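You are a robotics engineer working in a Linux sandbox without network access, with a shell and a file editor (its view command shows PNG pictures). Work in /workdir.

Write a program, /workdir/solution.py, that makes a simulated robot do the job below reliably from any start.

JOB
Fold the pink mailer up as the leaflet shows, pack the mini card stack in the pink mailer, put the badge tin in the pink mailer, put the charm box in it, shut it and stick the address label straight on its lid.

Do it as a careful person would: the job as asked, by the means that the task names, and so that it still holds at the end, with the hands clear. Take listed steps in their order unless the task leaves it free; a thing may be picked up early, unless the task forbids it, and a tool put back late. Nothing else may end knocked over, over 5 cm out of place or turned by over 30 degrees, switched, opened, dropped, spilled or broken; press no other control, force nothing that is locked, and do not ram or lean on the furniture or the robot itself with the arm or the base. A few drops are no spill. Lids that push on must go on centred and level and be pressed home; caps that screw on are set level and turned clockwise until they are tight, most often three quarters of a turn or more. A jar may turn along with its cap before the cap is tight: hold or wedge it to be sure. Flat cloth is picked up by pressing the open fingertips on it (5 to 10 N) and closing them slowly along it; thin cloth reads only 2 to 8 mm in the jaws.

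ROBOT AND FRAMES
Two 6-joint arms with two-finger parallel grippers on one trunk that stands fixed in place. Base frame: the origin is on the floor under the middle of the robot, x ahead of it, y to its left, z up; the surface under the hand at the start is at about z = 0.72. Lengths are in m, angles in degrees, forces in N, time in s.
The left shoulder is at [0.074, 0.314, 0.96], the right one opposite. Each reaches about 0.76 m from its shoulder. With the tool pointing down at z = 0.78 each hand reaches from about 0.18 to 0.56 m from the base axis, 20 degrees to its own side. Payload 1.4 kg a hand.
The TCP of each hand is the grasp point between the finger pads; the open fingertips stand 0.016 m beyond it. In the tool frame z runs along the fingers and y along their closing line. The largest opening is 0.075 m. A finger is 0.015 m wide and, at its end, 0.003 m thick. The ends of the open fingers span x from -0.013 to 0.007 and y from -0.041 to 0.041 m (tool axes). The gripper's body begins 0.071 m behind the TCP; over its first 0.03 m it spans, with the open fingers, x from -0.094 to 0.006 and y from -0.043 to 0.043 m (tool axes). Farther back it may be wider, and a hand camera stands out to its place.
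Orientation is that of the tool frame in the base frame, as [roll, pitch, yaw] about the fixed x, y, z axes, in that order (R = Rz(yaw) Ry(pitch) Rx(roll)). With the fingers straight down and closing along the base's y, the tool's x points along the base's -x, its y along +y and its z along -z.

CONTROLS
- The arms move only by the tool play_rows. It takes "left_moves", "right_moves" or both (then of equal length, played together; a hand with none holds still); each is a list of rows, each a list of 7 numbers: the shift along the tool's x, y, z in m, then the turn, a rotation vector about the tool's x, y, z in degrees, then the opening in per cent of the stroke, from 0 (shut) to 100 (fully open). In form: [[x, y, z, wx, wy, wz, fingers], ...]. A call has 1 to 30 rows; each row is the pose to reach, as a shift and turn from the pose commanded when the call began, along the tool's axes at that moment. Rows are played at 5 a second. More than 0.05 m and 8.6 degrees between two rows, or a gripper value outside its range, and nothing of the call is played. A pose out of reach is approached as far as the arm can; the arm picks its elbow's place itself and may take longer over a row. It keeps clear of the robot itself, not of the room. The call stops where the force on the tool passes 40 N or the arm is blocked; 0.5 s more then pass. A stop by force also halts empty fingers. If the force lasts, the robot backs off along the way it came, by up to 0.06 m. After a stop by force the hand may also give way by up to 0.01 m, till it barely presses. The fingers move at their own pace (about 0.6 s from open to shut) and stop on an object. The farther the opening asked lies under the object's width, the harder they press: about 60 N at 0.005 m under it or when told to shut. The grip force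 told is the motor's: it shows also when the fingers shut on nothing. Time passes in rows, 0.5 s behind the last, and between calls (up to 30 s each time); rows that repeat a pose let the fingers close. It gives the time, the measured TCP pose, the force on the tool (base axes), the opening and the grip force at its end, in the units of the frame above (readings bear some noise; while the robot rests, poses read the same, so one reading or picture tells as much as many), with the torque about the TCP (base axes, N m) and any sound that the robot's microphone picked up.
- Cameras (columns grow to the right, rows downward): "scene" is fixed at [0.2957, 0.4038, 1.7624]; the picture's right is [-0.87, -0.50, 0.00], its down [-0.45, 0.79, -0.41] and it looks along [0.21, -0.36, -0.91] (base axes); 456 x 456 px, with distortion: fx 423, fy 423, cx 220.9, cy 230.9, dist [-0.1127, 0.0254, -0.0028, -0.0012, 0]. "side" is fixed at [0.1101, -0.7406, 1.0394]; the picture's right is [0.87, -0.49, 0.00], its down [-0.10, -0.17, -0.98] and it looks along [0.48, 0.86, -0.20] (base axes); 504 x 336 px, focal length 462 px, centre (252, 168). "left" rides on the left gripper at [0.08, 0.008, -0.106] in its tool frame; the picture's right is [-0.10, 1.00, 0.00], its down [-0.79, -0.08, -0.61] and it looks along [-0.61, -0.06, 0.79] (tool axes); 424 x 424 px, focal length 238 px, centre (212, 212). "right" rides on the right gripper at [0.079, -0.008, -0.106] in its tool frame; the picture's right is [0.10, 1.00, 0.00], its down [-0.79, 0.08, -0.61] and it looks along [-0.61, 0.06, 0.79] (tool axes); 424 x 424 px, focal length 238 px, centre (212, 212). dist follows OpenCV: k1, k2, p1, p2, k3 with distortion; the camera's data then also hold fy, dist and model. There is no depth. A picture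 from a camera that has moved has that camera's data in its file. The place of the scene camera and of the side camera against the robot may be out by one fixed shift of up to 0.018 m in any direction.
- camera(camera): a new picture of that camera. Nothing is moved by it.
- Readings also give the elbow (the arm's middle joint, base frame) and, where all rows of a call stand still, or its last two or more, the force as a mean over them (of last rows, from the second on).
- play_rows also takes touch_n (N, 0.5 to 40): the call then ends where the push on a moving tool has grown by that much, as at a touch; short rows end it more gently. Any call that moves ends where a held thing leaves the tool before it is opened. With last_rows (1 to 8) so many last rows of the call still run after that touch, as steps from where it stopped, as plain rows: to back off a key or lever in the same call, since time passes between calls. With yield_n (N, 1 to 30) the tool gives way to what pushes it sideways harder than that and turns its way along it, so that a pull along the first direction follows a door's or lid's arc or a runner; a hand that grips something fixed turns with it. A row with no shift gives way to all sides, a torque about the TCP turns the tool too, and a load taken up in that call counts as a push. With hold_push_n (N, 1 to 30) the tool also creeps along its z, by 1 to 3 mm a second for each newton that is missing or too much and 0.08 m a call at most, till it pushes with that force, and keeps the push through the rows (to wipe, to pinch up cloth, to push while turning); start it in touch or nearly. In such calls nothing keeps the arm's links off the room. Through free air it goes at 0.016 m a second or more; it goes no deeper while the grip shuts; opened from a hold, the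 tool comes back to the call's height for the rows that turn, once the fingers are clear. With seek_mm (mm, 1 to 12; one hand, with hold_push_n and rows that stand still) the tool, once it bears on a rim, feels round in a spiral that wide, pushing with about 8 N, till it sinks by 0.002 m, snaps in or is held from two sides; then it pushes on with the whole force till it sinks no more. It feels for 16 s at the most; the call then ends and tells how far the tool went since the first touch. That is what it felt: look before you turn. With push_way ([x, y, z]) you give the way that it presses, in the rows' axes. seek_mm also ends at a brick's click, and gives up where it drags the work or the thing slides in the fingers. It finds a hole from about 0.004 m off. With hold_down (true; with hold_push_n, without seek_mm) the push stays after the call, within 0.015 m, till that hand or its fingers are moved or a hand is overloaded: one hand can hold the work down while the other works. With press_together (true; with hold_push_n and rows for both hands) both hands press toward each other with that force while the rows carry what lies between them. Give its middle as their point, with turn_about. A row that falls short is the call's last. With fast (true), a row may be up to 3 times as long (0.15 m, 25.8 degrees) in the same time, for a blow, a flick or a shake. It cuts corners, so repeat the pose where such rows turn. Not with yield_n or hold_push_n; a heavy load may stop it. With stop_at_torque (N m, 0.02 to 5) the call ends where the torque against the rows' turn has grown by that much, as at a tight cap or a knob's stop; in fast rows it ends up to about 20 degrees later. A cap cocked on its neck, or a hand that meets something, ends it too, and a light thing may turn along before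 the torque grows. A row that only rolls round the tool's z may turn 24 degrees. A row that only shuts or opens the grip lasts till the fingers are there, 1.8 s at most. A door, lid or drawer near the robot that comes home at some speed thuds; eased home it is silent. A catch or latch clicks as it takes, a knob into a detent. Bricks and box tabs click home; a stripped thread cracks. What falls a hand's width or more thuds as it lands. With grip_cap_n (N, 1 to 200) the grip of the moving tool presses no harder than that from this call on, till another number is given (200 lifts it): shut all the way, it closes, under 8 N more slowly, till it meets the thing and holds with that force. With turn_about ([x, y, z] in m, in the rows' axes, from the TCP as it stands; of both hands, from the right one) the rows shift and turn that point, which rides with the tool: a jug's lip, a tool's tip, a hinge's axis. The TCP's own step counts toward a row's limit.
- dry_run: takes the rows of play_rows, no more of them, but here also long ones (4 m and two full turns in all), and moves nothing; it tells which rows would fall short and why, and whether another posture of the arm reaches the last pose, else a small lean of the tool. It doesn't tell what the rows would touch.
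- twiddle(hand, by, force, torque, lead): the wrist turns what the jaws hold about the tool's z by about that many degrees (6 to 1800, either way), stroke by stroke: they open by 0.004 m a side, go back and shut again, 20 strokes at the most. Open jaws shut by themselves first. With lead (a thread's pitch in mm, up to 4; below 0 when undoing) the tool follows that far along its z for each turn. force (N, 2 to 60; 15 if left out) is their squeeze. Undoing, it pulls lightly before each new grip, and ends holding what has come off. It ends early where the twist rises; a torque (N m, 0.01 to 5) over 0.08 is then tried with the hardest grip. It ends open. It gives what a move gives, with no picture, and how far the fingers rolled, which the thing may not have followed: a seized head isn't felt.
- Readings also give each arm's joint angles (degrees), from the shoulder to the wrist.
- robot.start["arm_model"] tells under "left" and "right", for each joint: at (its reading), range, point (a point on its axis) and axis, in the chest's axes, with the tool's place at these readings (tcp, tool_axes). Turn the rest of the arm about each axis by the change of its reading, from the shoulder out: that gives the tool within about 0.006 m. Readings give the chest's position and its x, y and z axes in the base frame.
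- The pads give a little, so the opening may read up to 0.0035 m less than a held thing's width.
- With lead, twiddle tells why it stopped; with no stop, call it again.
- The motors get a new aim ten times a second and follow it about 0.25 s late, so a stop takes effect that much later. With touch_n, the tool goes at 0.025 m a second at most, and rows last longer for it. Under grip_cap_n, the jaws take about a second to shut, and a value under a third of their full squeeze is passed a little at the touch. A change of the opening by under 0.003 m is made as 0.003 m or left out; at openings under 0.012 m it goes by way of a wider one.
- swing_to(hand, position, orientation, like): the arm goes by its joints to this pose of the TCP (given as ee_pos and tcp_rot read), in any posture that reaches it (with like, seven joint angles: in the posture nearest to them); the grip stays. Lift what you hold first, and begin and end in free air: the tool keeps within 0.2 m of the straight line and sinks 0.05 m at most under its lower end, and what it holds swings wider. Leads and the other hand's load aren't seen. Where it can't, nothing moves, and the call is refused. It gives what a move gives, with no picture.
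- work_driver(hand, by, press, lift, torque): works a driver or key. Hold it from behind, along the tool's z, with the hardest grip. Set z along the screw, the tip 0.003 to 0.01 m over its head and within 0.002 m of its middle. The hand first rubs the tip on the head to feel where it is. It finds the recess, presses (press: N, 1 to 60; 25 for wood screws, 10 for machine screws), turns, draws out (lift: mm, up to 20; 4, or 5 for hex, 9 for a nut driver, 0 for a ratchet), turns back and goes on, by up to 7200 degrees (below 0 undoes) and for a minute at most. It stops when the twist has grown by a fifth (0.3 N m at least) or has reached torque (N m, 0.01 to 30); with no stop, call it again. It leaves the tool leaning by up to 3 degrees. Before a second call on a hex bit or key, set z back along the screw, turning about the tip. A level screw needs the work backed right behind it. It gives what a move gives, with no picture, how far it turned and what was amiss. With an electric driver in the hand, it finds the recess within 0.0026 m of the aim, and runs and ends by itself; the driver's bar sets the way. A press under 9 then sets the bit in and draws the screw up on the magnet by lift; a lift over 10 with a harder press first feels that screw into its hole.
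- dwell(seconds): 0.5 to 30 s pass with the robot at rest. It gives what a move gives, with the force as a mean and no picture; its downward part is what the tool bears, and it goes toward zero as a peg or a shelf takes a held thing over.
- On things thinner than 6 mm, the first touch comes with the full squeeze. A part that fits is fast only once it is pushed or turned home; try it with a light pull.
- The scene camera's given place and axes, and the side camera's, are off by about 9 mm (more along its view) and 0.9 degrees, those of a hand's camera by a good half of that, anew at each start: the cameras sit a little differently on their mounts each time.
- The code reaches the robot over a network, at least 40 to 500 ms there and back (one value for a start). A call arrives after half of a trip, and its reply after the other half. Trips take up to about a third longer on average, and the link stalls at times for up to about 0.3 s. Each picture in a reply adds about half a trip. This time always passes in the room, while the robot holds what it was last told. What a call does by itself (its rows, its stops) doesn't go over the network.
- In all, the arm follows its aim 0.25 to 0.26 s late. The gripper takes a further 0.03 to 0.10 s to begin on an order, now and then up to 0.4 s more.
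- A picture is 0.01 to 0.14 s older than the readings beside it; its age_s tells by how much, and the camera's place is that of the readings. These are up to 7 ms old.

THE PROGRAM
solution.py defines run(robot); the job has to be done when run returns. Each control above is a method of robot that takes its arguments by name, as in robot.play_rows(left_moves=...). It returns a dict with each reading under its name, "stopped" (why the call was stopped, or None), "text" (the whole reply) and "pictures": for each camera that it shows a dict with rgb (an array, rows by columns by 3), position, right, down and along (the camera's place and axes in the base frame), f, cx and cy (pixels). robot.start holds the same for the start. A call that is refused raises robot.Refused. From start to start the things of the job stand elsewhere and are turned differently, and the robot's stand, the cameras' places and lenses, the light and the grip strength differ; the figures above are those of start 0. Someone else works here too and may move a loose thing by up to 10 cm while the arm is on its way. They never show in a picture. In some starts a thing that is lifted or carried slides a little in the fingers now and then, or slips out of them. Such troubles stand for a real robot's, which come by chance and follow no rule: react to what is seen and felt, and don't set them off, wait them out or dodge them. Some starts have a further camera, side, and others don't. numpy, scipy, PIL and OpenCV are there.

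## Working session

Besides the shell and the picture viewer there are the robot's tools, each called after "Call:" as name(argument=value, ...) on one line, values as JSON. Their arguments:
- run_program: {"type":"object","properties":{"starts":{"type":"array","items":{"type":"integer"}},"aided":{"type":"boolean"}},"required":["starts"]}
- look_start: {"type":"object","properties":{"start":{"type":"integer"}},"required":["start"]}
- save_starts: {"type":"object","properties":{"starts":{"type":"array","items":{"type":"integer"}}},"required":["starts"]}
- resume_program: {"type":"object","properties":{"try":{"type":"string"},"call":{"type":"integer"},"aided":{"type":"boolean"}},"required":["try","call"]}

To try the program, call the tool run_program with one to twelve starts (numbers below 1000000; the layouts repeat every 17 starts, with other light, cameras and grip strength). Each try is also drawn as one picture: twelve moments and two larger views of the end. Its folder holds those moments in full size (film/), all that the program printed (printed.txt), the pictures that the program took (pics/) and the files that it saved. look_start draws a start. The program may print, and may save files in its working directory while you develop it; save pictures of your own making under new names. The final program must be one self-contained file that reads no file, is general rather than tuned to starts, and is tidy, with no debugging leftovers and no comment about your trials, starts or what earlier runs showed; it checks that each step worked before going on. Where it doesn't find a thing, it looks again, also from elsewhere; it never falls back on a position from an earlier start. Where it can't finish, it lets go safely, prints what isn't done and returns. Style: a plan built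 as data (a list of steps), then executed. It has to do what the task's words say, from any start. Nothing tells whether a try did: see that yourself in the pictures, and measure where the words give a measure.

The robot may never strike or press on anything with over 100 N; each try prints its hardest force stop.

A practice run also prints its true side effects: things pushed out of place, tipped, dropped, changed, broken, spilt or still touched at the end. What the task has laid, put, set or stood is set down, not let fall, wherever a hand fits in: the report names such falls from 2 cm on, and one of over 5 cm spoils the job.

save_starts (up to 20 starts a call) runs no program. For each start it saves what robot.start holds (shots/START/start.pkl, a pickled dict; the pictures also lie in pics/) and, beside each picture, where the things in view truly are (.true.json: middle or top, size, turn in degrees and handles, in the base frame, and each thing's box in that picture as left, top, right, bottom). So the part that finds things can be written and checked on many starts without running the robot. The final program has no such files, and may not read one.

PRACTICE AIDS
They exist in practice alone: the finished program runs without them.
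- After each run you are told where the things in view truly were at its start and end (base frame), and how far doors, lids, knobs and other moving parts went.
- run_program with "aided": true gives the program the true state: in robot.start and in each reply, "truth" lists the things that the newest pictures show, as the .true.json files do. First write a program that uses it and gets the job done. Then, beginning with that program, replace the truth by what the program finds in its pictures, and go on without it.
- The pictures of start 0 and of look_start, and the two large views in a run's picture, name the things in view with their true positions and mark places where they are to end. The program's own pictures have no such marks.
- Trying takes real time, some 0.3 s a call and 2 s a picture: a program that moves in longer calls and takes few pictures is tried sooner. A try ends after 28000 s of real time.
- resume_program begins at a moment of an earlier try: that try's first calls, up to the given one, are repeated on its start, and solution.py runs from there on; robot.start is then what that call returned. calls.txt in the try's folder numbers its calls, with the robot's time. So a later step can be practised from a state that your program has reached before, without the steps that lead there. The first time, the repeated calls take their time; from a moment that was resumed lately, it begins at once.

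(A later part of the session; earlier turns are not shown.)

Call:
run_program(starts=[119,120,121,122,125,126,127,129,131,132,133,134], aided=false)

```text
start 119: the program ran to its end; ended at 1392 s after 602 calls; force stops 0; side effects: none; picture: runs/053_start119/film.png
truly, at the start (base frame, m): pink mailer middle [0.454, 0.009, 0.721], turned -91.0 degrees; mini card stack middle [0.682, 0.254, 0.734], turned -122.0 degrees; pink mailer inside top [0.458, 0.009, 0.723], turned -91.0 degrees; badge tin middle [0.597, 0.292, 0.734], turned -136.0 degrees; charm box middle [0.543, 0.369, 0.734], turned -131.0 degrees; address label middle [0.491, -0.324, 0.795], turned -122.0 degrees; label feeder middle [0.528, -0.347, 0.757], turned -122.0 degrees; pink mailer right inner wall middle [0.453, -0.18, 0.721], turned to -0.0 degrees (shut 90.0, open 0.0); pink mailer right wall top middle [0.453, -0.146, 0.721], turned to -0.0 degrees (shut 90.0, open 0.0); pink mailer right front ear middle [0.372, -0.098, 0.721], turned to -0.0 degrees (shut 90.0, open 0.0); pink mailer right outer wall middle [0.453, -0.111, 0.721], turned to -0.0 degrees (shut 90.0, open 0.0)
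truly, at the end (base frame, m): pink mailer middle [0.401, 0.017, 0.721], turned -98.0 degrees; mini card stack middle [0.413, -0.018, 0.731], turned 86.0 degrees; pink mailer inside top [0.405, 0.016, 0.723], turned -98.0 degrees; badge tin middle [0.414, 0.012, 0.747], turned 163.0 degrees; charm box middle [0.407, 0.01, 0.763], turned 84.0 degrees; address label middle [0.398, -0.001, 0.789], turned -99.0 degrees; label feeder middle [0.528, -0.347, 0.757], turned -122.0 degrees
truly, parts that move: pink mailer right inner wall turns from 90 (shut) to 0 (open) degrees: -0 at the start, -0 to 119.7 on the way, 87.3 at the end; pink mailer right wall top turns from 90 (shut) to 0 (open) degrees: -0 at the start, -0 to 99.4 on the way, 92 at the end; pink mailer right front ear turns from 90 (shut) to 0 (open) degrees: -0 at the start, -7.2 to 156.6 on the way, 89.4 at the end; pink mailer right outer wall turns from 90 (shut) to 0 (open) degrees: -0 at the start, -0 to 90.6 on the way, 89.6 at the end; pink mailer left inner wall turns from 90 (shut) to 0 (open) degrees: -0 at the start, -0.2 to 111.8 on the way, 87.5 at the end; pink mailer front wall turns from 90 (shut) to 0 (open) degrees: 0 at the start, 0 to 138.4 on the way, 89.4 at the end; pink mailer left front ear turns from 90 (shut) to 0 (open) degrees: -0 at the start, -7.2 to 157.9 on the way, 89.4 at the end; pink mailer left outer wall turns from 90 (shut) to 0 (open) degrees: -0 at the start, -0 to 90.4 on the way, 89.6 at the end
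100 s: done: find everything
141 s: done: slide the blank into reach
173 s: done: loosen the front wall
217 s: done: loosen the left wing
280 s: done: raise the back wall
361 s: done: crease the back wall
397 s: done: raise the front wall
460 s: done: crease the front wall
512 s: done: fold the right front ear in
610 s: done: fold the right back ear in
621 s: done: turn the mailer square
668 s: done: fold the left front ear in
721 s: done: fold the left back ear in
770 s: done: raise the left outer wall
850 s: done: roll the left inner wall in
892 s: done: raise the right outer wall
960 s: done: roll the right inner wall in
1001 s: trouble as I tried to pack the mini card stack: the mini card stack is not seen in the mailer
1051 s: done: pack the badge tin
1082 s: done: pack the charm box
1137 s: done: fold the left wing in
1190 s: done: fold the right wing in
1239 s: done: crease the tuck flap
1300 s: done: shut the lid
1356 s: done: lay the label on the lid
1392 s: done: press the label on
The mailer is packed, shut and labelled.

start 120: the program ran to its end; ended at 1391 s after 600 calls; force stops 0; side effects: none; picture: runs/053_start120/film.png
truly, at the start (base frame, m): pink mailer middle [0.466, -0.103, 0.721], turned -82.0 degrees; mini card stack middle [0.611, 0.164, 0.734], turned -114.0 degrees; pink mailer inside top [0.47, -0.102, 0.723], turned -82.0 degrees; badge tin middle [0.522, 0.188, 0.734], turned -128.0 degrees; charm box middle [0.456, 0.257, 0.734], turned -123.0 degrees; address label middle [0.518, -0.432, 0.795], turned -119.0 degrees; pink mailer left inner wall middle [0.441, 0.084, 0.721], turned to -0.0 degrees (shut 90.0, open 0.0); pink mailer left wall top middle [0.445, 0.051, 0.721], turned to -0.0 degrees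 (shut 90.0, open 0.0); pink mailer left front ear middle [0.371, -0.007, 0.721], turned to -0.0 degrees (shut 90.0, open 0.0); pink mailer left outer wall middle [0.45, 0.016, 0.721], turned to -0.0 degrees (shut 90.0, open 0.0); gift project board middle [0.536, 0.215, 0.723], turned -118.0 degrees; pink mailer left back ear middle [0.532, 0.015, 0.721], turned to 0.0 degrees (shut 90.0, open 0.0); pink mailer front wall middle [0.384, -0.114, 0.721], turned to 0.0 degrees (shut 90.0, open 0.0); pink mailer right front ear middle [0.399, -0.22, 0.721], turned to -0.0 degrees (shut 90.0, open 0.0); pink mailer left lid wing middle [0.615, 0.018, 0.721], turned to 0.0 degrees (shut 90.0, open 0.0); pink mailer back wall middle [0.548, -0.092, 0.721], turned to -0.0 degrees (shut 90.0, open 0.0)
truly, at the end (base frame, m): pink mailer middle [0.393, -0.056, 0.721], turned -85.0 degrees; mini card stack middle [0.401, -0.052, 0.731], turned 95.0 degrees; pink mailer inside top [0.397, -0.056, 0.723], turned -85.0 degrees; badge tin middle [0.399, -0.053, 0.747], turned 178.0 degrees; charm box middle [0.397, -0.06, 0.763], turned 97.0 degrees; address label middle [0.394, -0.075, 0.784], turned -85.0 degrees; label feeder middle [0.557, -0.453, 0.757], turned -119.0 degrees; pink mailer right wall top middle [0.401, -0.141, 0.784], turned to 93.7 degrees (shut 90.0, open 0.0); pink mailer right front ear middle [0.372, -0.144, 0.752], turned to 89.4 degrees (shut 90.0, open 0.0)
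truly, parts that move: pink mailer left inner wall turns from 90 (shut) to 0 (open) degrees: -0 at the start, -0 to 110.1 on the way, 93.4 at the end; pink mailer left wall top turns from 90 (shut) to 0 (open) degrees: -0 at the start, -0.1 to 98.8 on the way, 85.9 at the end; pink mailer left front ear turns from 90 (shut) to 0 (open) degrees: -0 at the start, -8.2 to 154.6 on the way, 89.4 at the end; pink mailer left outer wall turns from 90 (shut) to 0 (open) degrees: -0 at the start, -0 to 90.5 on the way, 89.6 at the end; pink mailer left back ear turns from 90 (shut) to 0 (open) degrees: 0 at the start, -25.1 to 158.5 on the way, 89.5 at the end; pink mailer front wall turns from 90 (shut) to 0 (open) degrees: 0 at the start, 0 to 138.9 on the way, 89.3 at the end; pink mailer right front ear turns from 90 (shut) to 0 (open) degrees: -0 at the start, -8.2 to 152.7 on the way, 89.4 at the end; pink mailer left lid wing turns from 90 (shut) to 0 (open) degrees: 0 at the start, -25.8 to 169.7 on the way, 101.4 at the end
102 s: done: find everything
120 s: done: slide the blank into reach
155 s: done: loosen the front wall
203 s: done: loosen the left wing
264 s: done: raise the back wall
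342 s: done: crease the back wall
374 s: done: raise the front wall
432 s: done: crease the front wall
481 s: done: fold the right front ear in
582 s: done: fold the right back ear in
593 s: done: turn the mailer square
639 s: trouble as I tried to fold the left front ear in: it has not come out as it should
690 s: done: fold the left front ear in
742 s: done: fold the left back ear in
791 s: done: raise the left outer wall
874 s: done: roll the left inner wall in
918 s: done: raise the right outer wall
981 s: done: roll the right inner wall in
1018 s: done: pack the mini card stack
1048 s: done: pack the badge tin
1079 s: done: pack the charm box
1135 s: done: fold the left wing in
1185 s: done: fold the right wing in
1241 s: done: crease the tuck flap
1296 s: done: shut the lid
1355 s: done: lay the label on the lid
1390 s: done: press the label on
The mailer is packed, shut and labelled.

start 121: the program ran to its end; ended at 1526 s after 648 calls; force stops 0; side effects: none; picture: runs/053_start121/film.png
truly, at the start (base frame, m): pink mailer middle [0.266, -0.216, 0.721], turned -66.0 degrees; mini card stack middle [0.551, 0.203, 0.734], turned -61.0 degrees; pink mailer inside top [0.27, -0.214, 0.723], turned -66.0 degrees; badge tin middle [0.478, 0.147, 0.734], turned -75.0 degrees; charm box middle [0.384, 0.135, 0.734], turned -70.0 degrees; address label middle [0.43, -0.528, 0.795], turned -102.0 degrees; pink mailer right back ear middle [0.384, -0.282, 0.721], turned to 0.0 degrees (shut 90.0, open 0.0); pink mailer right lid wing middle [0.457, -0.242, 0.721], turned to 0.0 degrees (shut 90.0, open 0.0); pink mailer right outer wall middle [0.314, -0.326, 0.721], turned to -0.0 degrees (shut 90.0, open 0.0); pink mailer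 back wall middle [0.342, -0.183, 0.721], turned to -0.0 degrees (shut 90.0, open 0.0); pink mailer right wall top middle [0.328, -0.358, 0.721], turned to -0.0 degrees (shut 90.0, open 0.0); pink mailer lid middle [0.417, -0.15, 0.721], turned to -0.0 degrees (shut 90.0, open 0.0); pink mailer right inner wall middle [0.342, -0.389, 0.721], turned to -0.0 degrees (shut 90.0, open 0.0); pink mailer right front ear middle [0.234, -0.347, 0.721], turned to -0.0 degrees (shut 90.0, open 0.0); pink mailer tuck flap middle [0.488, -0.119, 0.721], turned to -0.0 degrees (shut 90.0, open 0.0); pink mailer front wall middle [0.19, -0.249, 0.721], turned to 0.0 degrees (shut 90.0, open 0.0)
truly, at the end (base frame, m): pink mailer middle [0.391, -0.078, 0.721], turned -83.0 degrees; mini card stack middle [0.397, -0.071, 0.731], turned -83.0 degrees; pink mailer inside top [0.395, -0.077, 0.723], turned -83.0 degrees; badge tin middle [0.4, -0.081, 0.747], turned -178.0 degrees; charm box middle [0.399, -0.087, 0.763], turned -79.0 degrees; address label middle [0.394, -0.096, 0.784], turned -81.0 degrees; label feeder middle [0.473, -0.538, 0.757], turned -102.0 degrees; pink mailer right wall top middle [0.402, -0.162, 0.784], turned to 93.1 degrees (shut 90.0, open 0.0); pink mailer right front ear middle [0.373, -0.166, 0.752], turned to 89.4 degrees (shut 90.0, open 0.0); pink mailer right outer wall middle [0.403, -0.165, 0.753], turned to 89.6 degrees (shut 90.0, open 0.0); pink mailer right inner wall middle [0.402, -0.158, 0.753], turned to 86.2 degrees (shut 90.0, open 0.0); pink mailer right lid wing middle [0.402, -0.149, 0.76], turned to 102.5 degrees (shut 90.0, open 0.0)
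truly, parts that move: pink mailer right back ear turns from 90 (shut) to 0 (open) degrees: 0 at the start, -27 to 157.9 on the way, 89.5 at the end; pink mailer right lid wing turns from 90 (shut) to 0 (open) degrees: 0 at the start, 0 to 171.6 on the way, 102.5 at the end; pink mailer right outer wall turns from 90 (shut) to 0 (open) degrees: -0 at the start, -0 to 90.4 on the way, 89.6 at the end; pink mailer back wall turns from 90 (shut) to 0 (open) degrees: -0 at the start, -0.1 to 146.1 on the way, 91.1 at the end; pink mailer right wall top turns from 90 (shut) to 0 (open) degrees: -0 at the start, -0.1 to 99.5 on the way, 93.1 at the end; pink mailer lid turns from 90 (shut) to 0 (open) degrees: -0 at the start, -13.2 to 91.5 on the way, 91.5 at the end; pink mailer right inner wall turns from 90 (shut) to 0 (open) degrees: -0 at the start, -0.2 to 110.8 on the way, 86.2 at the end; pink mailer right front ear turns from 90 (shut) to 0 (open) degrees: -0 at the start, -7.1 to 151.2 on the way, 89.4 at the end
93 s: done: find everything
122 s: done: slide the blank into reach
157 s: done: loosen the front wall
205 s: done: loosen the left wing
266 s: done: raise the back wall
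348 s: done: crease the back wall
380 s: done: raise the front wall
438 s: done: crease the front wall
490 s: done: fold the right front ear in
582 s: done: fold the right back ear in
582 s: done: turn the mailer square
652 s: trouble as I tried to fold the left front ear in: it has not come out as it should
710 s: done: fold the left front ear in
769 s: done: fold the left back ear in
843 s: done: raise the left outer wall
861 s: trouble as I tried to roll the left inner wall in: the right fingers have not got hold of the card
887 s: trouble as I tried to roll the left inner wall in: the right fingers have not got hold of the card
979 s: done: roll the left inner wall in
1022 s: done: raise the right outer wall
1088 s: done: roll the right inner wall in
1124 s: done: pack the mini card stack
1156 s: done: pack the badge tin
1187 s: done: pack the charm box
1244 s: done: fold the left wing in
1312 s: done: fold the right wing in
1370 s: done: crease the tuck flap
1429 s: done: shut the lid
1489 s: done: lay the label on the lid
1526 s: done: press the label on
The mailer is packed, shut and labelled.

start 122: the program ran to its end; ended at 1425 s after 625 calls; force stops 0; side effects: none; picture: runs/053_start122/film.png
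truly, at the start (base frame, m): pink mailer middle [0.27, -0.141, 0.721], turned -62.0 degrees; mini card stack middle [0.441, 0.16, 0.734], turned -99.0 degrees; pink mailer inside top [0.273, -0.139, 0.723], turned -62.0 degrees; badge tin middle [0.349, 0.16, 0.734], turned -113.0 degrees; charm box middle [0.268, 0.209, 0.734], turned -108.0 degrees; address label middle [0.382, -0.495, 0.795], turned -72.0 degrees; pink mailer right back ear middle [0.392, -0.197, 0.721], turned to 0.0 degrees (shut 90.0, open 0.0); pink mailer right outer wall middle [0.326, -0.247, 0.721], turned to -0.0 degrees (shut 90.0, open 0.0); pink mailer back wall middle [0.343, -0.102, 0.721], turned to -0.0 degrees (shut 90.0, open 0.0); pink mailer right wall top middle [0.343, -0.277, 0.721], turned to -0.0 degrees (shut 90.0, open 0.0); pink mailer right lid wing middle [0.462, -0.152, 0.721], turned to 0.0 degrees (shut 90.0, open 0.0); pink mailer right inner wall middle [0.359, -0.307, 0.721], turned to -0.0 degrees (shut 90.0, open 0.0); pink mailer right front ear middle [0.248, -0.274, 0.721], turned to -0.0 degrees (shut 90.0, open 0.0); pink mailer lid middle [0.415, -0.063, 0.721], turned to -0.0 degrees (shut 90.0, open 0.0); pink mailer front wall middle [0.197, -0.18, 0.721], turned to 0.0 degrees (shut 90.0, open 0.0); pink mailer left back ear middle [0.291, -0.008, 0.721], turned to 0.0 degrees (shut 90.0, open 0.0)
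truly, at the end (base frame, m): pink mailer middle [0.403, -0.051, 0.721], turned -78.0 degrees; mini card stack middle [0.41, -0.044, 0.731], turned -79.0 degrees; pink mailer inside top [0.407, -0.051, 0.723], turned -78.0 degrees; badge tin middle [0.409, -0.055, 0.747], turned -177.0 degrees; charm box middle [0.408, -0.055, 0.763], turned 102.0 degrees; address label middle [0.408, -0.066, 0.784], turned -79.0 degrees; label feeder middle [0.424, -0.481, 0.757], turned -72.0 degrees; gift project board middle [0.355, 0.192, 0.723], turned -103.0 degrees; pink mailer right front ear middle [0.392, -0.141, 0.752], turned to 89.4 degrees (shut 90.0, open 0.0); pink mailer right wall top middle [0.421, -0.135, 0.784], turned to 93.5 degrees (shut 90.0, open 0.0)
truly, parts that move: pink mailer right back ear turns from 90 (shut) to 0 (open) degrees: 0 at the start, -21 to 150.4 on the way, 89.5 at the end; pink mailer right outer wall turns from 90 (shut) to 0 (open) degrees: -0 at the start, -0 to 90.6 on the way, 89.6 at the end; pink mailer back wall turns from 90 (shut) to 0 (open) degrees: -0 at the start, -0.1 to 144 on the way, 91.1 at the end; pink mailer right wall top turns from 90 (shut) to 0 (open) degrees: -0 at the start, -0 to 99.5 on the way, 93.5 at the end; pink mailer right lid wing turns from 90 (shut) to 0 (open) degrees: 0 at the start, -0.9 to 172 on the way, 102.8 at the end; pink mailer right inner wall turns from 90 (shut) to 0 (open) degrees: -0 at the start, -0 to 120.1 on the way, 85.9 at the end; pink mailer right front ear turns from 90 (shut) to 0 (open) degrees: -0 at the start, -5.7 to 156 on the way, 89.4 at the end; pink mailer lid turns from 90 (shut) to 0 (open) degrees: -0 at the start, -12.6 to 91.5 on the way, 91.5 at the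 end
98 s: done: find everything
114 s: done: slide the blank into reach
140 s: trouble as I tried to loosen the front wall: a move fell short
171 s: done: loosen the front wall
216 s: done: loosen the left wing
278 s: done: raise the back wall
362 s: done: crease the back wall
411 s: done: raise the front wall
474 s: done: crease the front wall
528 s: done: fold the right front ear in
619 s: done: fold the right back ear in
632 s: done: turn the mailer square
689 s: done: fold the left front ear in
741 s: done: fold the left back ear in
803 s: done: raise the left outer wall
887 s: done: roll the left inner wall in
941 s: done: raise the right outer wall
1009 s: done: roll the right inner wall in
1044 s: done: pack the mini card stack
1073 s: done: pack the badge tin
1102 s: done: pack the charm box
1159 s: done: fold the left wing in
1211 s: done: fold the right wing in
1265 s: done: crease the tuck flap
1322 s: done: shut the lid
1388 s: done: lay the label on the lid
1424 s: done: press the label on
The mailer is packed, shut and labelled.

start 125: the program ran to its end; ended at 1513 s after 656 calls; force stops 0; side effects: none; picture: runs/053_start125/film.png
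truly, at the start (base frame, m): pink mailer middle [0.379, 0.035, 0.721], turned -98.0 degrees; mini card stack middle [0.535, 0.41, 0.734], turned 20.0 degrees; pink mailer inside top [0.383, 0.035, 0.723], turned -98.0 degrees; badge tin middle [0.579, 0.329, 0.734], turned 6.0 degrees; charm box middle [0.576, 0.234, 0.734], turned 11.0 degrees; address label middle [0.458, -0.384, 0.795], turned -66.0 degrees; pink mailer right outer wall middle [0.363, -0.084, 0.721], turned to -0.0 degrees (shut 90.0, open 0.0); pink mailer right wall top middle [0.358, -0.118, 0.721], turned to -0.0 degrees (shut 90.0, open 0.0); pink mailer right front ear middle [0.284, -0.061, 0.721], turned to -0.0 degrees (shut 90.0, open 0.0); pink mailer right inner wall middle [0.354, -0.152, 0.721], turned to -0.0 degrees (shut 90.0, open 0.0); pink mailer right back ear middle [0.445, -0.082, 0.721], turned to 0.0 degrees (shut 90.0, open 0.0); pink mailer front wall middle [0.297, 0.046, 0.721], turned to 0.0 degrees (shut 90.0, open 0.0); pink mailer back wall middle [0.461, 0.024, 0.721], turned to -0.0 degrees (shut 90.0, open 0.0); pink mailer right lid wing middle [0.528, -0.086, 0.721], turned to 0.0 degrees (shut 90.0, open 0.0); pink mailer left front ear middle [0.312, 0.153, 0.721], turned to -0.0 degrees (shut 90.0, open 0.0); pink mailer lid middle [0.542, 0.013, 0.721], turned to -0.0 degrees (shut 90.0, open 0.0)
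truly, at the end (base frame, m): pink mailer middle [0.41, -0.046, 0.721], turned -88.0 degrees; mini card stack middle [0.422, -0.045, 0.731], turned -88.0 degrees; pink mailer inside top [0.414, -0.046, 0.723], turned -88.0 degrees; badge tin middle [0.422, -0.055, 0.747], turned -8.0 degrees; charm box middle [0.416, -0.049, 0.763], turned -87.0 degrees; address label middle [0.41, -0.06, 0.784], turned -87.0 degrees; label feeder middle [0.498, -0.367, 0.757], turned -66.0 degrees; gift project board middle [0.55, 0.321, 0.723], turned 16.0 degrees; pink mailer right wall top middle [0.413, -0.131, 0.785], turned to 87.8 degrees (shut 90.0, open 0.0); pink mailer right front ear middle [0.383, -0.132, 0.752], turned to 89.4 degrees (shut 90.0, open 0.0)
truly, parts that move: pink mailer right outer wall turns from 90 (shut) to 0 (open) degrees: -0 at the start, -0 to 90.6 on the way, 89.6 at the end; pink mailer right wall top turns from 90 (shut) to 0 (open) degrees: -0 at the start, -0.1 to 99.5 on the way, 87.8 at the end; pink mailer right front ear turns from 90 (shut) to 0 (open) degrees: -0 at the start, -8.3 to 157.6 on the way, 89.4 at the end; pink mailer right inner wall turns from 90 (shut) to 0 (open) degrees: -0 at the start, -0 to 119.9 on the way, 91.5 at the end; pink mailer right back ear turns from 90 (shut) to 0 (open) degrees: 0 at the start, -22.4 to 153.7 on the way, 89.5 at the end; pink mailer front wall turns from 90 (shut) to 0 (open) degrees: 0 at the start, 0 to 138.9 on the way, 89.2 at the end; pink mailer back wall turns from 90 (shut) to 0 (open) degrees: -0 at the start, -0.1 to 144.5 on the way, 91.2 at the end; pink mailer right lid wing turns from 90 (shut) to 0 (open) degrees: 0 at the start, -2.8 to 169.4 on the way, 101.2 at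 the end
105 s: done: find everything
138 s: done: slide the blank into reach
176 s: done: loosen the front wall
227 s: done: loosen the left wing
292 s: done: raise the back wall
375 s: done: crease the back wall
432 s: done: raise the front wall
492 s: done: crease the front wall
545 s: done: fold the right front ear in
640 s: done: fold the right back ear in
654 s: done: turn the mailer square
699 s: done: fold the left front ear in
748 s: done: fold the left back ear in
798 s: done: raise the left outer wall
880 s: done: roll the left inner wall in
889 s: trouble as I tried to raise the right outer wall: no clear way for the right hand
920 s: trouble as I tried to raise the right outer wall: no clear way for the right hand
994 s: done: raise the right outer wall
1083 s: done: roll the right inner wall in
1133 s: done: pack the mini card stack
1166 s: done: pack the badge tin
1196 s: done: pack the charm box
1252 s: done: fold the left wing in
1306 s: done: fold the right wing in
1362 s: done: crease the tuck flap
1417 s: done: shut the lid
1477 s: done: lay the label on the lid
1513 s: done: press the label on
The mailer is packed, shut and labelled.

start 126: the program ran to its end; ended at 1357 s after 598 calls; force stops 0; side effects: none; picture: runs/053_start126/film.png
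truly, at the start (base frame, m): pink mailer middle [0.278, -0.12, 0.721], turned -68.0 degrees; mini card stack middle [0.409, 0.217, 0.734], turned -80.0 degrees; pink mailer inside top [0.281, -0.118, 0.723], turned -68.0 degrees; badge tin middle [0.322, 0.187, 0.734], turned -94.0 degrees; charm box middle [0.229, 0.207, 0.734], turned -89.0 degrees; address label middle [0.348, -0.449, 0.795], turned -116.0 degrees; pink mailer left back ear middle [0.312, 0.011, 0.721], turned to 0.0 degrees (shut 90.0, open 0.0); pink mailer left lid wing middle [0.392, 0.035, 0.721], turned to 0.0 degrees (shut 90.0, open 0.0); pink mailer right outer wall middle [0.323, -0.231, 0.721], turned to -0.0 degrees (shut 90.0, open 0.0); pink mailer left wall top middle [0.219, 0.024, 0.721], turned to -0.0 degrees (shut 90.0, open 0.0); pink mailer left inner wall middle [0.206, 0.055, 0.721], turned to -0.0 degrees (shut 90.0, open 0.0); pink mailer right back ear middle [0.394, -0.188, 0.721], turned to 0.0 degrees (shut 90.0, open 0.0); pink mailer left outer wall middle [0.232, -0.009, 0.721], turned to -0.0 degrees (shut 90.0, open 0.0); pink mailer right wall top middle [0.336, -0.263, 0.721], turned to -0.0 degrees (shut 90.0, open 0.0); gift project board middle [0.319, 0.217, 0.723], turned -84.0 degrees; pink mailer right inner wall middle [0.349, -0.294, 0.721], turned to -0.0 degrees (shut 90.0, open 0.0)
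truly, at the end (base frame, m): pink mailer middle [0.398, -0.024, 0.721], turned -96.0 degrees; mini card stack middle [0.409, -0.024, 0.731], turned -96.0 degrees; pink mailer inside top [0.402, -0.025, 0.723], turned -96.0 degrees; badge tin middle [0.406, -0.028, 0.747], turned 134.0 degrees; charm box middle [0.402, -0.029, 0.763], turned -95.0 degrees; address label middle [0.395, -0.046, 0.784], turned -91.0 degrees; label feeder middle [0.388, -0.469, 0.757], turned -117.0 degrees; gift project board middle [0.319, 0.217, 0.723], turned -84.0 degrees
truly, parts that move: pink mailer left back ear turns from 90 (shut) to 0 (open) degrees: 0 at the start, -27.9 to 152.3 on the way, 89.5 at the end; pink mailer left lid wing turns from 90 (shut) to 0 (open) degrees: 0 at the start, -25.8 to 172 on the way, 102.8 at the end; pink mailer right outer wall turns from 90 (shut) to 0 (open) degrees: -0 at the start, -0 to 90.4 on the way, 89.6 at the end; pink mailer left wall top turns from 90 (shut) to 0 (open) degrees: -0 at the start, -0.2 to 99.6 on the way, 87.3 at the end; pink mailer left inner wall turns from 90 (shut) to 0 (open) degrees: -0 at the start, -0.1 to 110.1 on the way, 92 at the end; pink mailer right back ear turns from 90 (shut) to 0 (open) degrees: 0 at the start, -27.9 to 153.5 on the way, 89.5 at the end; pink mailer left outer wall turns from 90 (shut) to 0 (open) degrees: -0 at the start, -0.3 to 90.4 on the way, 89.6 at the end; pink mailer right wall top turns from 90 (shut) to 0 (open) degrees: -0 at the start, -0 to 99.7 on the way, 92.9 at the end
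94 s: done: find everything
119 s: done: slide the blank into reach
164 s: done: loosen the front wall
209 s: done: loosen the left wing
271 s: done: raise the back wall
354 s: done: crease the back wall
399 s: done: raise the front wall
460 s: done: crease the front wall
513 s: done: fold the right front ear in
603 s: done: fold the right back ear in
614 s: done: turn the mailer square
660 s: done: fold the left front ear in
714 s: done: fold the left back ear in
763 s: done: raise the left outer wall
844 s: done: roll the left inner wall in
899 s: done: raise the right outer wall
962 s: done: roll the right inner wall in
997 s: done: pack the mini card stack
1026 s: done: pack the badge tin
1052 s: done: pack the charm box
1107 s: done: fold the left wing in
1159 s: done: fold the right wing in
1210 s: done: crease the tuck flap
1264 s: done: shut the lid
1321 s: done: lay the label on the lid
1356 s: done: press the label on
The mailer is packed, shut and labelled.

start 127: the program ran to its end; ended at 1724 s after 688 calls; force stops 0; side effects: none; picture: runs/053_start127/film.png
truly, at the start (base frame, m): pink mailer middle [0.42, -0.17, 0.721], turned -105.0 degrees; mini card stack middle [0.36, 0.145, 0.734], turned 112.0 degrees; pink mailer inside top [0.423, -0.171, 0.723], turned -105.0 degrees; badge tin middle [0.44, 0.191, 0.734], turned 98.0 degrees; charm box middle [0.534, 0.19, 0.734], turned 103.0 degrees; address label middle [0.456, -0.515, 0.795], turned -55.0 degrees; pink mailer right front ear middle [0.313, -0.253, 0.721], turned to -0.0 degrees (shut 90.0, open 0.0); pink mailer front wall middle [0.34, -0.148, 0.721], turned to 0.0 degrees (shut 90.0, open 0.0); pink mailer right outer wall middle [0.389, -0.286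, 0.721], turned to -0.0 degrees (shut 90.0, open 0.0); pink mailer left front ear middle [0.368, -0.045, 0.721], turned to -0.0 degrees (shut 90.0, open 0.0); pink mailer right wall top middle [0.38, -0.319, 0.721], turned to -0.0 degrees (shut 90.0, open 0.0); pink mailer right inner wall middle [0.371, -0.352, 0.721], turned to -0.0 degrees (shut 90.0, open 0.0); pink mailer right back ear middle [0.471, -0.295, 0.721], turned to 0.0 degrees (shut 90.0, open 0.0); pink mailer back wall middle [0.5, -0.191, 0.721], turned to -0.0 degrees (shut 90.0, open 0.0); pink mailer left inner wall middle [0.468, 0.013, 0.721], turned to -0.0 degrees (shut 90.0, open 0.0); pink mailer left wall top middle [0.459, -0.02, 0.721], turned to -0.0 degrees (shut 90.0, open 0.0)
truly, at the end (base frame, m): pink mailer middle [0.404, -0.076, 0.721], turned -82.0 degrees; mini card stack middle [0.414, -0.09, 0.731], turned 98.0 degrees; pink mailer inside top [0.408, -0.076, 0.723], turned -82.0 degrees; badge tin middle [0.411, -0.078, 0.747], turned -10.0 degrees; charm box middle [0.413, -0.083, 0.763], turned 98.0 degrees; address label middle [0.405, -0.096, 0.784], turned -82.0 degrees; label feeder middle [0.492, -0.49, 0.757], turned -55.0 degrees; pink mailer right wall top middle [0.415, -0.161, 0.784], turned to 93.3 degrees (shut 90.0, open 0.0); pink mailer right front ear middle [0.386, -0.165, 0.752], turned to 89.4 degrees (shut 90.0, open 0.0); pink mailer right outer wall middle [0.416, -0.164, 0.753], turned to 89.6 degrees (shut 90.0, open 0.0); pink mailer right inner wall middle [0.415, -0.157, 0.753], turned to 86.0 degrees (shut 90.0, open 0.0); gift project board middle [0.439, 0.183, 0.723], turned 99.0 degrees; pink mailer right lid wing middle [0.415, -0.147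, 0.76], turned to 102.9 degrees (shut 90.0, open 0.0)
truly, parts that move: pink mailer right front ear turns from 90 (shut) to 0 (open) degrees: -0 at the start, -8 to 148.2 on the way, 89.4 at the end; pink mailer front wall turns from 90 (shut) to 0 (open) degrees: 0 at the start, 0 to 138.8 on the way, 89.2 at the end; pink mailer right outer wall turns from 90 (shut) to 0 (open) degrees: -0 at the start, -0 to 90.4 on the way, 89.6 at the end; pink mailer left front ear turns from 90 (shut) to 0 (open) degrees: -0 at the start, -8 to 154.6 on the way, 89.4 at the end; pink mailer right wall top turns from 90 (shut) to 0 (open) degrees: -0 at the start, -0.2 to 99.7 on the way, 93.3 at the end; pink mailer right inner wall turns from 90 (shut) to 0 (open) degrees: -0 at the start, -0 to 111.2 on the way, 86 at the end; pink mailer right back ear turns from 90 (shut) to 0 (open) degrees: 0 at the start, -27.6 to 149.6 on the way, 89.5 at the end; pink mailer back wall turns from 90 (shut) to 0 (open) degrees: -0 at the start, -0.1 to 146.3 on the way, 91.2 at the end
122 s: done: find everything
209 s: done: slide the blank into reach
267 s: done: loosen the front wall
343 s: done: loosen the left wing
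407 s: done: raise the back wall
495 s: done: crease the back wall
561 s: done: raise the front wall
626 s: done: crease the front wall
688 s: done: fold the right front ear in
760 s: done: fold the right back ear in
774 s: done: turn the mailer square
856 s: done: fold the left front ear in
915 s: done: fold the left back ear in
970 s: done: raise the left outer wall
989 s: trouble as I tried to roll the left inner wall in: the right fingers have not got hold of the card
1004 s: trouble as I tried to roll the left inner wall in: the arms cannot get at the work
1114 s: done: roll the left inner wall in
1160 s: done: raise the right outer wall
1233 s: done: roll the right inner wall in
1276 s: done: pack the mini card stack
1311 s: done: pack the badge tin
1348 s: done: pack the charm box
1410 s: done: fold the left wing in
1484 s: done: fold the right wing in
1544 s: done: crease the tuck flap
1613 s: done: shut the lid
1683 s: done: lay the label on the lid
1724 s: done: press the label on
The mailer is packed, shut and labelled.

start 129: the program ran to its end; ended at 1464 s after 625 calls; force stops 0; side effects: none; picture: runs/053_start129/film.png
truly, at the start (base frame, m): pink mailer middle [0.343, -0.035, 0.721], turned -111.0 degrees; mini card stack middle [0.353, 0.382, 0.734], turned 81.0 degrees; pink mailer inside top [0.347, -0.036, 0.723], turned -111.0 degrees; badge tin middle [0.445, 0.382, 0.734], turned 67.0 degrees; charm box middle [0.526, 0.333, 0.734], turned 72.0 degrees; address label middle [0.381, -0.304, 0.795], turned -101.0 degrees; gift project board middle [0.438, 0.353, 0.723], turned 77.0 degrees; pink mailer front wall middle [0.266, -0.005, 0.721], turned to 0.0 degrees (shut 90.0, open 0.0); pink mailer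 right front ear middle [0.228, -0.106, 0.721], turned to -0.0 degrees (shut 90.0, open 0.0); pink mailer right outer wall middle [0.3, -0.147, 0.721], turned to -0.0 degrees (shut 90.0, open 0.0); pink mailer left front ear middle [0.306, 0.095, 0.721], turned to -0.0 degrees (shut 90.0, open 0.0); pink mailer left inner wall middle [0.411, 0.142, 0.721], turned to -0.0 degrees (shut 90.0, open 0.0); pink mailer right wall top middle [0.288, -0.179, 0.721], turned to -0.0 degrees (shut 90.0, open 0.0); pink mailer back wall middle [0.421, -0.065, 0.721], turned to -0.0 degrees (shut 90.0, open 0.0); pink mailer left outer wall middle [0.386, 0.077, 0.721], turned to -0.0 degrees (shut 90.0, open 0.0); pink mailer left wall top middle [0.399, 0.11, 0.721], turned to -0.0 degrees (shut 90.0, open 0.0)
truly, at the end (base frame, m): pink mailer middle [0.395, -0.05, 0.721], turned -82.0 degrees; mini card stack middle [0.402, -0.046, 0.731], turned -84.0 degrees; pink mailer inside top [0.399, -0.05, 0.723], turned -82.0 degrees; badge tin middle [0.404, -0.056, 0.747], turned -2.0 degrees; charm box middle [0.406, -0.058, 0.763], turned -81.0 degrees; address label middle [0.399, -0.072, 0.784], turned -82.0 degrees; gift project board middle [0.438, 0.353, 0.723], turned 77.0 degrees; label feeder middle [0.424, -0.312, 0.757], turned -102.0 degrees; pink mailer right wall top middle [0.407, -0.135, 0.785], turned to 89.0 degrees (shut 90.0, open 0.0); pink mailer right front ear middle [0.378, -0.139, 0.752], turned to 89.4 degrees (shut 90.0, open 0.0)
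truly, parts that move: pink mailer front wall turns from 90 (shut) to 0 (open) degrees: 0 at the start, 0 to 138.5 on the way, 89.2 at the end; pink mailer right front ear turns from 90 (shut) to 0 (open) degrees: -0 at the start, -7.4 to 161.4 on the way, 89.4 at the end; pink mailer right outer wall turns from 90 (shut) to 0 (open) degrees: -0 at the start, -0 to 90.5 on the way, 89.6 at the end; pink mailer left front ear turns from 90 (shut) to 0 (open) degrees: -0 at the start, -7.4 to 153.8 on the way, 89.4 at the end; pink mailer left inner wall turns from 90 (shut) to 0 (open) degrees: -0 at the start, -0 to 110.9 on the way, 92.2 at the end; pink mailer right wall top turns from 90 (shut) to 0 (open) degrees: -0 at the start, -0.1 to 99.2 on the way, 89 at the end; pink mailer back wall turns from 90 (shut) to 0 (open) degrees: -0 at the start, -0.1 to 146.9 on the way, 91.2 at the end; pink mailer left outer wall turns from 90 (shut) to 0 (open) degrees: -0 at the start, -0 to 90.4 on the way, 89.6 at the end
98 s: done: find everything
170 s: done: slide the blank into reach
203 s: done: loosen the front wall
248 s: done: loosen the left wing
313 s: done: raise the back wall
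397 s: done: crease the back wall
455 s: done: raise the front wall
518 s: done: crease the front wall
571 s: done: fold the right front ear in
670 s: done: fold the right back ear in
682 s: done: turn the mailer square
728 s: done: fold the left front ear in
779 s: done: fold the left back ear in
829 s: done: raise the left outer wall
911 s: done: roll the left inner wall in
973 s: done: raise the right outer wall
1042 s: done: roll the right inner wall in
1089 s: done: pack the mini card stack
1120 s: done: pack the badge tin
1153 s: done: pack the charm box
1210 s: done: fold the left wing in
1260 s: done: fold the right wing in
1315 s: done: crease the tuck flap
1373 s: done: shut the lid
1428 s: done: lay the label on the lid
1464 s: done: press the label on
The mailer is packed, shut and labelled.

start 131: the program ran to its end; ended at 1613 s after 633 calls; force stops 0; side effects: none; picture: runs/053_start131/film.png
truly, at the start (base frame, m): pink mailer middle [0.273, -0.032, 0.721], turned -65.0 degrees; mini card stack middle [0.356, 0.334, 0.734], turned 82.0 degrees; pink mailer inside top [0.277, -0.03, 0.723], turned -65.0 degrees; badge tin middle [0.448, 0.336, 0.734], turned 68.0 degrees; charm box middle [0.531, 0.288, 0.734], turned 73.0 degrees; address label middle [0.387, -0.345, 0.795], turned -98.0 degrees; pink mailer right outer wall middle [0.323, -0.141, 0.721], turned to -0.0 degrees (shut 90.0, open 0.0); pink mailer right back ear middle [0.392, -0.095, 0.721], turned to 0.0 degrees (shut 90.0, open 0.0); pink mailer right wall top middle [0.338, -0.172, 0.721], turned to -0.0 degrees (shut 90.0, open 0.0); pink mailer back wall middle [0.349, 0.003, 0.721], turned to -0.0 degrees (shut 90.0, open 0.0); pink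 mailer right front ear middle [0.244, -0.163, 0.721], turned to -0.0 degrees (shut 90.0, open 0.0); pink mailer right inner wall middle [0.352, -0.203, 0.721], turned to -0.0 degrees (shut 90.0, open 0.0); pink mailer front wall middle [0.198, -0.066, 0.721], turned to 0.0 degrees (shut 90.0, open 0.0); pink mailer right lid wing middle [0.464, -0.054, 0.721], turned to 0.0 degrees (shut 90.0, open 0.0); pink mailer lid middle [0.423, 0.037, 0.721], turned to -0.0 degrees (shut 90.0, open 0.0); pink mailer left back ear middle [0.302, 0.1, 0.721], turned to 0.0 degrees (shut 90.0, open 0.0)
truly, at the end (base frame, m): pink mailer middle [0.414, -0.052, 0.721], turned -86.0 degrees; mini card stack middle [0.422, -0.015, 0.731], turned 94.0 degrees; pink mailer inside top [0.418, -0.052, 0.723], turned -86.0 degrees; badge tin middle [0.423, -0.071, 0.741], turned -4.0 degrees; charm box middle [0.422, -0.098, 0.745], turned -88.0 degrees; address label middle [0.42, -0.068, 0.792], turned -87.0 degrees; label feeder middle [0.431, -0.352, 0.757], turned -98.0 degrees; gift project board middle [0.442, 0.306, 0.723], turned 78.0 degrees; pink mailer right wall top middle [0.419, -0.137, 0.785], turned to 85.1 degrees (shut 90.0, open 0.0); pink mailer right front ear middle [0.39, -0.139, 0.752], turned to 89.5 degrees (shut 90.0, open 0.0)
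truly, parts that move: pink mailer right outer wall turns from 90 (shut) to 0 (open) degrees: -0 at the start, -0 to 90.6 on the way, 89.6 at the end; pink mailer right back ear turns from 90 (shut) to 0 (open) degrees: 0 at the start, -27.9 to 149.7 on the way, 89.5 at the end; pink mailer right wall top turns from 90 (shut) to 0 (open) degrees: -0 at the start, -0 to 99.1 on the way, 85.1 at the end; pink mailer back wall turns from 90 (shut) to 0 (open) degrees: -0 at the start, -0 to 146.5 on the way, 90.7 at the end; pink mailer right front ear turns from 90 (shut) to 0 (open) degrees: -0 at the start, -6.9 to 161.7 on the way, 89.5 at the end; pink mailer right inner wall turns from 90 (shut) to 0 (open) degrees: -0 at the start, -0 to 117.4 on the way, 94.2 at the end; pink mailer front wall turns from 90 (shut) to 0 (open) degrees: 0 at the start, 0 to 138.2 on the way, 89.4 at the end; pink mailer right lid wing turns from 90 (shut) to 0 (open) degrees: 0 at the start, -3.4 to 168.9 on the way, 88.9 at the end
108 s: done: find everything
140 s: done: slide the blank into reach
194 s: done: loosen the front wall
252 s: done: loosen the left wing
324 s: done: raise the back wall
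412 s: done: crease the back wall
464 s: done: raise the front wall
533 s: done: crease the front wall
589 s: done: fold the right front ear in
692 s: done: fold the right back ear in
705 s: done: turn the mailer square
755 s: done: fold the left front ear in
815 s: done: fold the left back ear in
866 s: done: raise the left outer wall
959 s: done: roll the left inner wall in
1032 s: done: raise the right outer wall
1112 s: done: roll the right inner wall in
1158 s: trouble as I tried to pack the mini card stack: the mini card stack is not seen in the mailer
1236 s: done: pack the badge tin
1272 s: done: pack the charm box
1335 s: done: fold the left wing in
1390 s: done: fold the right wing in
1451 s: done: crease the tuck flap
1512 s: done: shut the lid
1573 s: done: lay the label on the lid
1612 s: done: press the label on
The mailer is packed, shut and labelled.

start 132: the program ran to its end; ended at 1258 s after 532 calls; force stops 1, the hardest at 40 N; side effects: none; picture: runs/053_start132/film.png
truly, at the start (base frame, m): pink mailer middle [0.333, -0.207, 0.721], turned -116.0 degrees; mini card stack middle [0.4, 0.168, 0.734], turned 100.0 degrees; pink mailer inside top [0.337, -0.208, 0.723], turned -116.0 degrees; badge tin middle [0.488, 0.197, 0.734], turned 86.0 degrees; charm box middle [0.58, 0.176, 0.734], turned 91.0 degrees; address label middle [0.439, -0.551, 0.795], turned -80.0 degrees; pink mailer front wall middle [0.259, -0.17, 0.721], turned to 0.0 degrees (shut 90.0, open 0.0); pink mailer left front ear middle [0.308, -0.074, 0.721], turned to -0.0 degrees (shut 90.0, open 0.0); pink mailer right front ear middle [0.212, -0.267, 0.721], turned to -0.0 degrees (shut 90.0, open 0.0); pink mailer left outer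 wall middle [0.387, -0.099, 0.721], turned to -0.0 degrees (shut 90.0, open 0.0); pink mailer right outer wall middle [0.28, -0.314, 0.721], turned to -0.0 degrees (shut 90.0, open 0.0); pink mailer back wall middle [0.408, -0.244, 0.721], turned to -0.0 degrees (shut 90.0, open 0.0); pink mailer left wall top middle [0.402, -0.068, 0.721], turned to -0.0 degrees (shut 90.0, open 0.0); pink mailer right wall top middle [0.264, -0.345, 0.721], turned to -0.0 degrees (shut 90.0, open 0.0); pink mailer left back ear middle [0.454, -0.147, 0.721], turned to 0.0 degrees (shut 90.0, open 0.0); pink mailer right back ear middle [0.358, -0.339, 0.721], turned to 0.0 degrees (shut 90.0, open 0.0)
truly, at the end (base frame, m): pink mailer middle [0.416, -0.051, 0.722], turned -83.0 degrees; mini card stack middle [0.443, 0.178, 0.734], turned 107.0 degrees; pink mailer inside top [0.42, -0.05, 0.723], turned -83.0 degrees; badge tin middle [0.526, 0.217, 0.734], turned 93.0 degrees; charm box middle [0.621, 0.207, 0.734], turned 97.0 degrees; address label middle [0.439, -0.551, 0.795], turned -80.0 degrees; label feeder middle [0.482, -0.543, 0.757], turned -80.0 degrees; pink mailer right lid wing middle [0.481, -0.143, 0.834], turned to -0.4 degrees (shut 90.0, open 0.0); pink mailer right wall top middle [0.427, -0.135, 0.784], turned to 95.0 degrees (shut 90.0, open 0.0); pink mailer right front ear middle [0.398, -0.139, 0.752], turned to 89.4 degrees (shut 90.0, open 0.0)
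truly, parts that move: pink mailer front wall turns from 90 (shut) to 0 (open) degrees: 0 at the start, 0 to 138.4 on the way, 88.9 at the end; pink mailer left front ear turns from 90 (shut) to 0 (open) degrees: -0 at the start, -7.2 to 154.6 on the way, 89.4 at the end; pink mailer right front ear turns from 90 (shut) to 0 (open) degrees: -0 at the start, -7.2 to 151.9 on the way, 89.4 at the end; pink mailer left outer wall turns from 90 (shut) to 0 (open) degrees: -0 at the start, -1.6 to 90.5 on the way, 89.6 at the end; pink mailer right outer wall turns from 90 (shut) to 0 (open) degrees: -0 at the start, -0.1 to 90.4 on the way, 89.6 at the end; pink mailer back wall turns from 90 (shut) to 0 (open) degrees: -0 at the start, -0.1 to 145.1 on the way, 89.3 at the end; pink mailer left wall top turns from 90 (shut) to 0 (open) degrees: -0 at the start, -0.4 to 98.7 on the way, 88.1 at the end; pink mailer right wall top turns from 90 (shut) to 0 (open) degrees: -0 at the start, -0.1 to 99.4 on the way, 95 at the end
102 s: done: find everything
161 s: done: slide the blank into reach
209 s: trouble as I tried to loosen the front wall: a move ended early (stopped in row 6 (right hand): the force on the tool passed its limit at 40 N (the readings are from after the stop); the commanded pose is now the measured one)
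231 s: trouble as I tried to loosen the front wall: a move fell short
265 s: done: loosen the front wall
315 s: done: loosen the left wing
377 s: done: raise the back wall
461 s: done: crease the back wall
510 s: done: raise the front wall
572 s: done: crease the front wall
634 s: done: fold the right front ear in
730 s: done: fold the right back ear in
741 s: done: turn the mailer square
756 s: trouble as I tried to fold the left front ear in: the arms cannot get at the work
815 s: done: fold the left front ear in
869 s: done: fold the left back ear in
945 s: done: raise the left outer wall
1055 s: done: roll the left inner wall in
1098 s: done: raise the right outer wall
1165 s: done: roll the right inner wall in
1176 s: trouble as I tried to pack the mini card stack: the left hand cannot get at the mini card stack
1191 s: trouble as I tried to pack the mini card stack: the arms cannot get at the work
1214 s: trouble as I tried to pack the mini card stack: the arms cannot get at the work
1235 s: trouble as I tried to pack the mini card stack: the arms cannot get at the work
1257 s: trouble as I tried to pack the mini card stack: the arms cannot get at the work
Not done: pack the mini card stack, pack the badge tin, pack the charm box, fold the left wing in, fold the right wing in, crease the tuck flap, shut the lid, lay the label on the lid, press the label on

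start 133: the program ran to its end; ended at 1499 s after 653 calls; force stops 0; side effects: none; picture: runs/053_start133/film.png
truly, at the start (base frame, m): pink mailer middle [0.421, -0.031, 0.721], turned -114.0 degrees; mini card stack middle [0.392, 0.455, 0.734], turned 1.0 degrees; pink mailer inside top [0.425, -0.032, 0.723], turned -114.0 degrees; badge tin middle [0.407, 0.364, 0.734], turned -13.0 degrees; charm box middle [0.372, 0.276, 0.734], turned -8.0 degrees; address label middle [0.516, -0.315, 0.795], turned -88.0 degrees; gift project board middle [0.377, 0.366, 0.723], turned -3.0 degrees; pink mailer left front ear middle [0.39, 0.101, 0.721], turned to -0.0 degrees (shut 90.0, open 0.0); pink mailer left inner wall middle [0.497, 0.142, 0.721], turned to -0.0 degrees (shut 90.0, open 0.0); pink mailer left wall top middle [0.484, 0.111, 0.721], turned to -0.0 degrees (shut 90.0, open 0.0); pink mailer left outer wall middle [0.47, 0.079, 0.721], turned to -0.0 degrees (shut 90.0, open 0.0); label feeder middle [0.56, -0.313, 0.757], turned -88.0 degrees; pink mailer front wall middle [0.345, 0.003, 0.721], turned to 0.0 degrees (shut 90.0, open 0.0); pink mailer right inner wall middle [0.345, -0.203, 0.721], turned to -0.0 degrees (shut 90.0, open 0.0); pink mailer left back ear middle [0.539, 0.035, 0.721], turned to 0.0 degrees (shut 90.0, open 0.0); pink mailer right wall top middle [0.358, -0.172, 0.721], turned to -0.0 degrees (shut 90.0, open 0.0)
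truly, at the end (base frame, m): pink mailer middle [0.378, -0.041, 0.721], turned -86.0 degrees; mini card stack middle [0.384, -0.033, 0.731], turned -87.0 degrees; pink mailer inside top [0.382, -0.041, 0.723], turned -86.0 degrees; badge tin middle [0.384, -0.047, 0.747], turned 175.0 degrees; charm box middle [0.383, -0.049, 0.763], turned -86.0 degrees; address label middle [0.38, -0.06, 0.784], turned -86.0 degrees; gift project board middle [0.377, 0.366, 0.723], turned -3.0 degrees; label feeder middle [0.56, -0.313, 0.757], turned -88.0 degrees; pink mailer right wall top middle [0.384, -0.126, 0.784], turned to 93.4 degrees (shut 90.0, open 0.0); pink mailer right front ear middle [0.354, -0.128, 0.752], turned to 89.5 degrees (shut 90.0, open 0.0); pink mailer right outer wall middle [0.384, -0.13, 0.753], turned to 89.6 degrees (shut 90.0, open 0.0)
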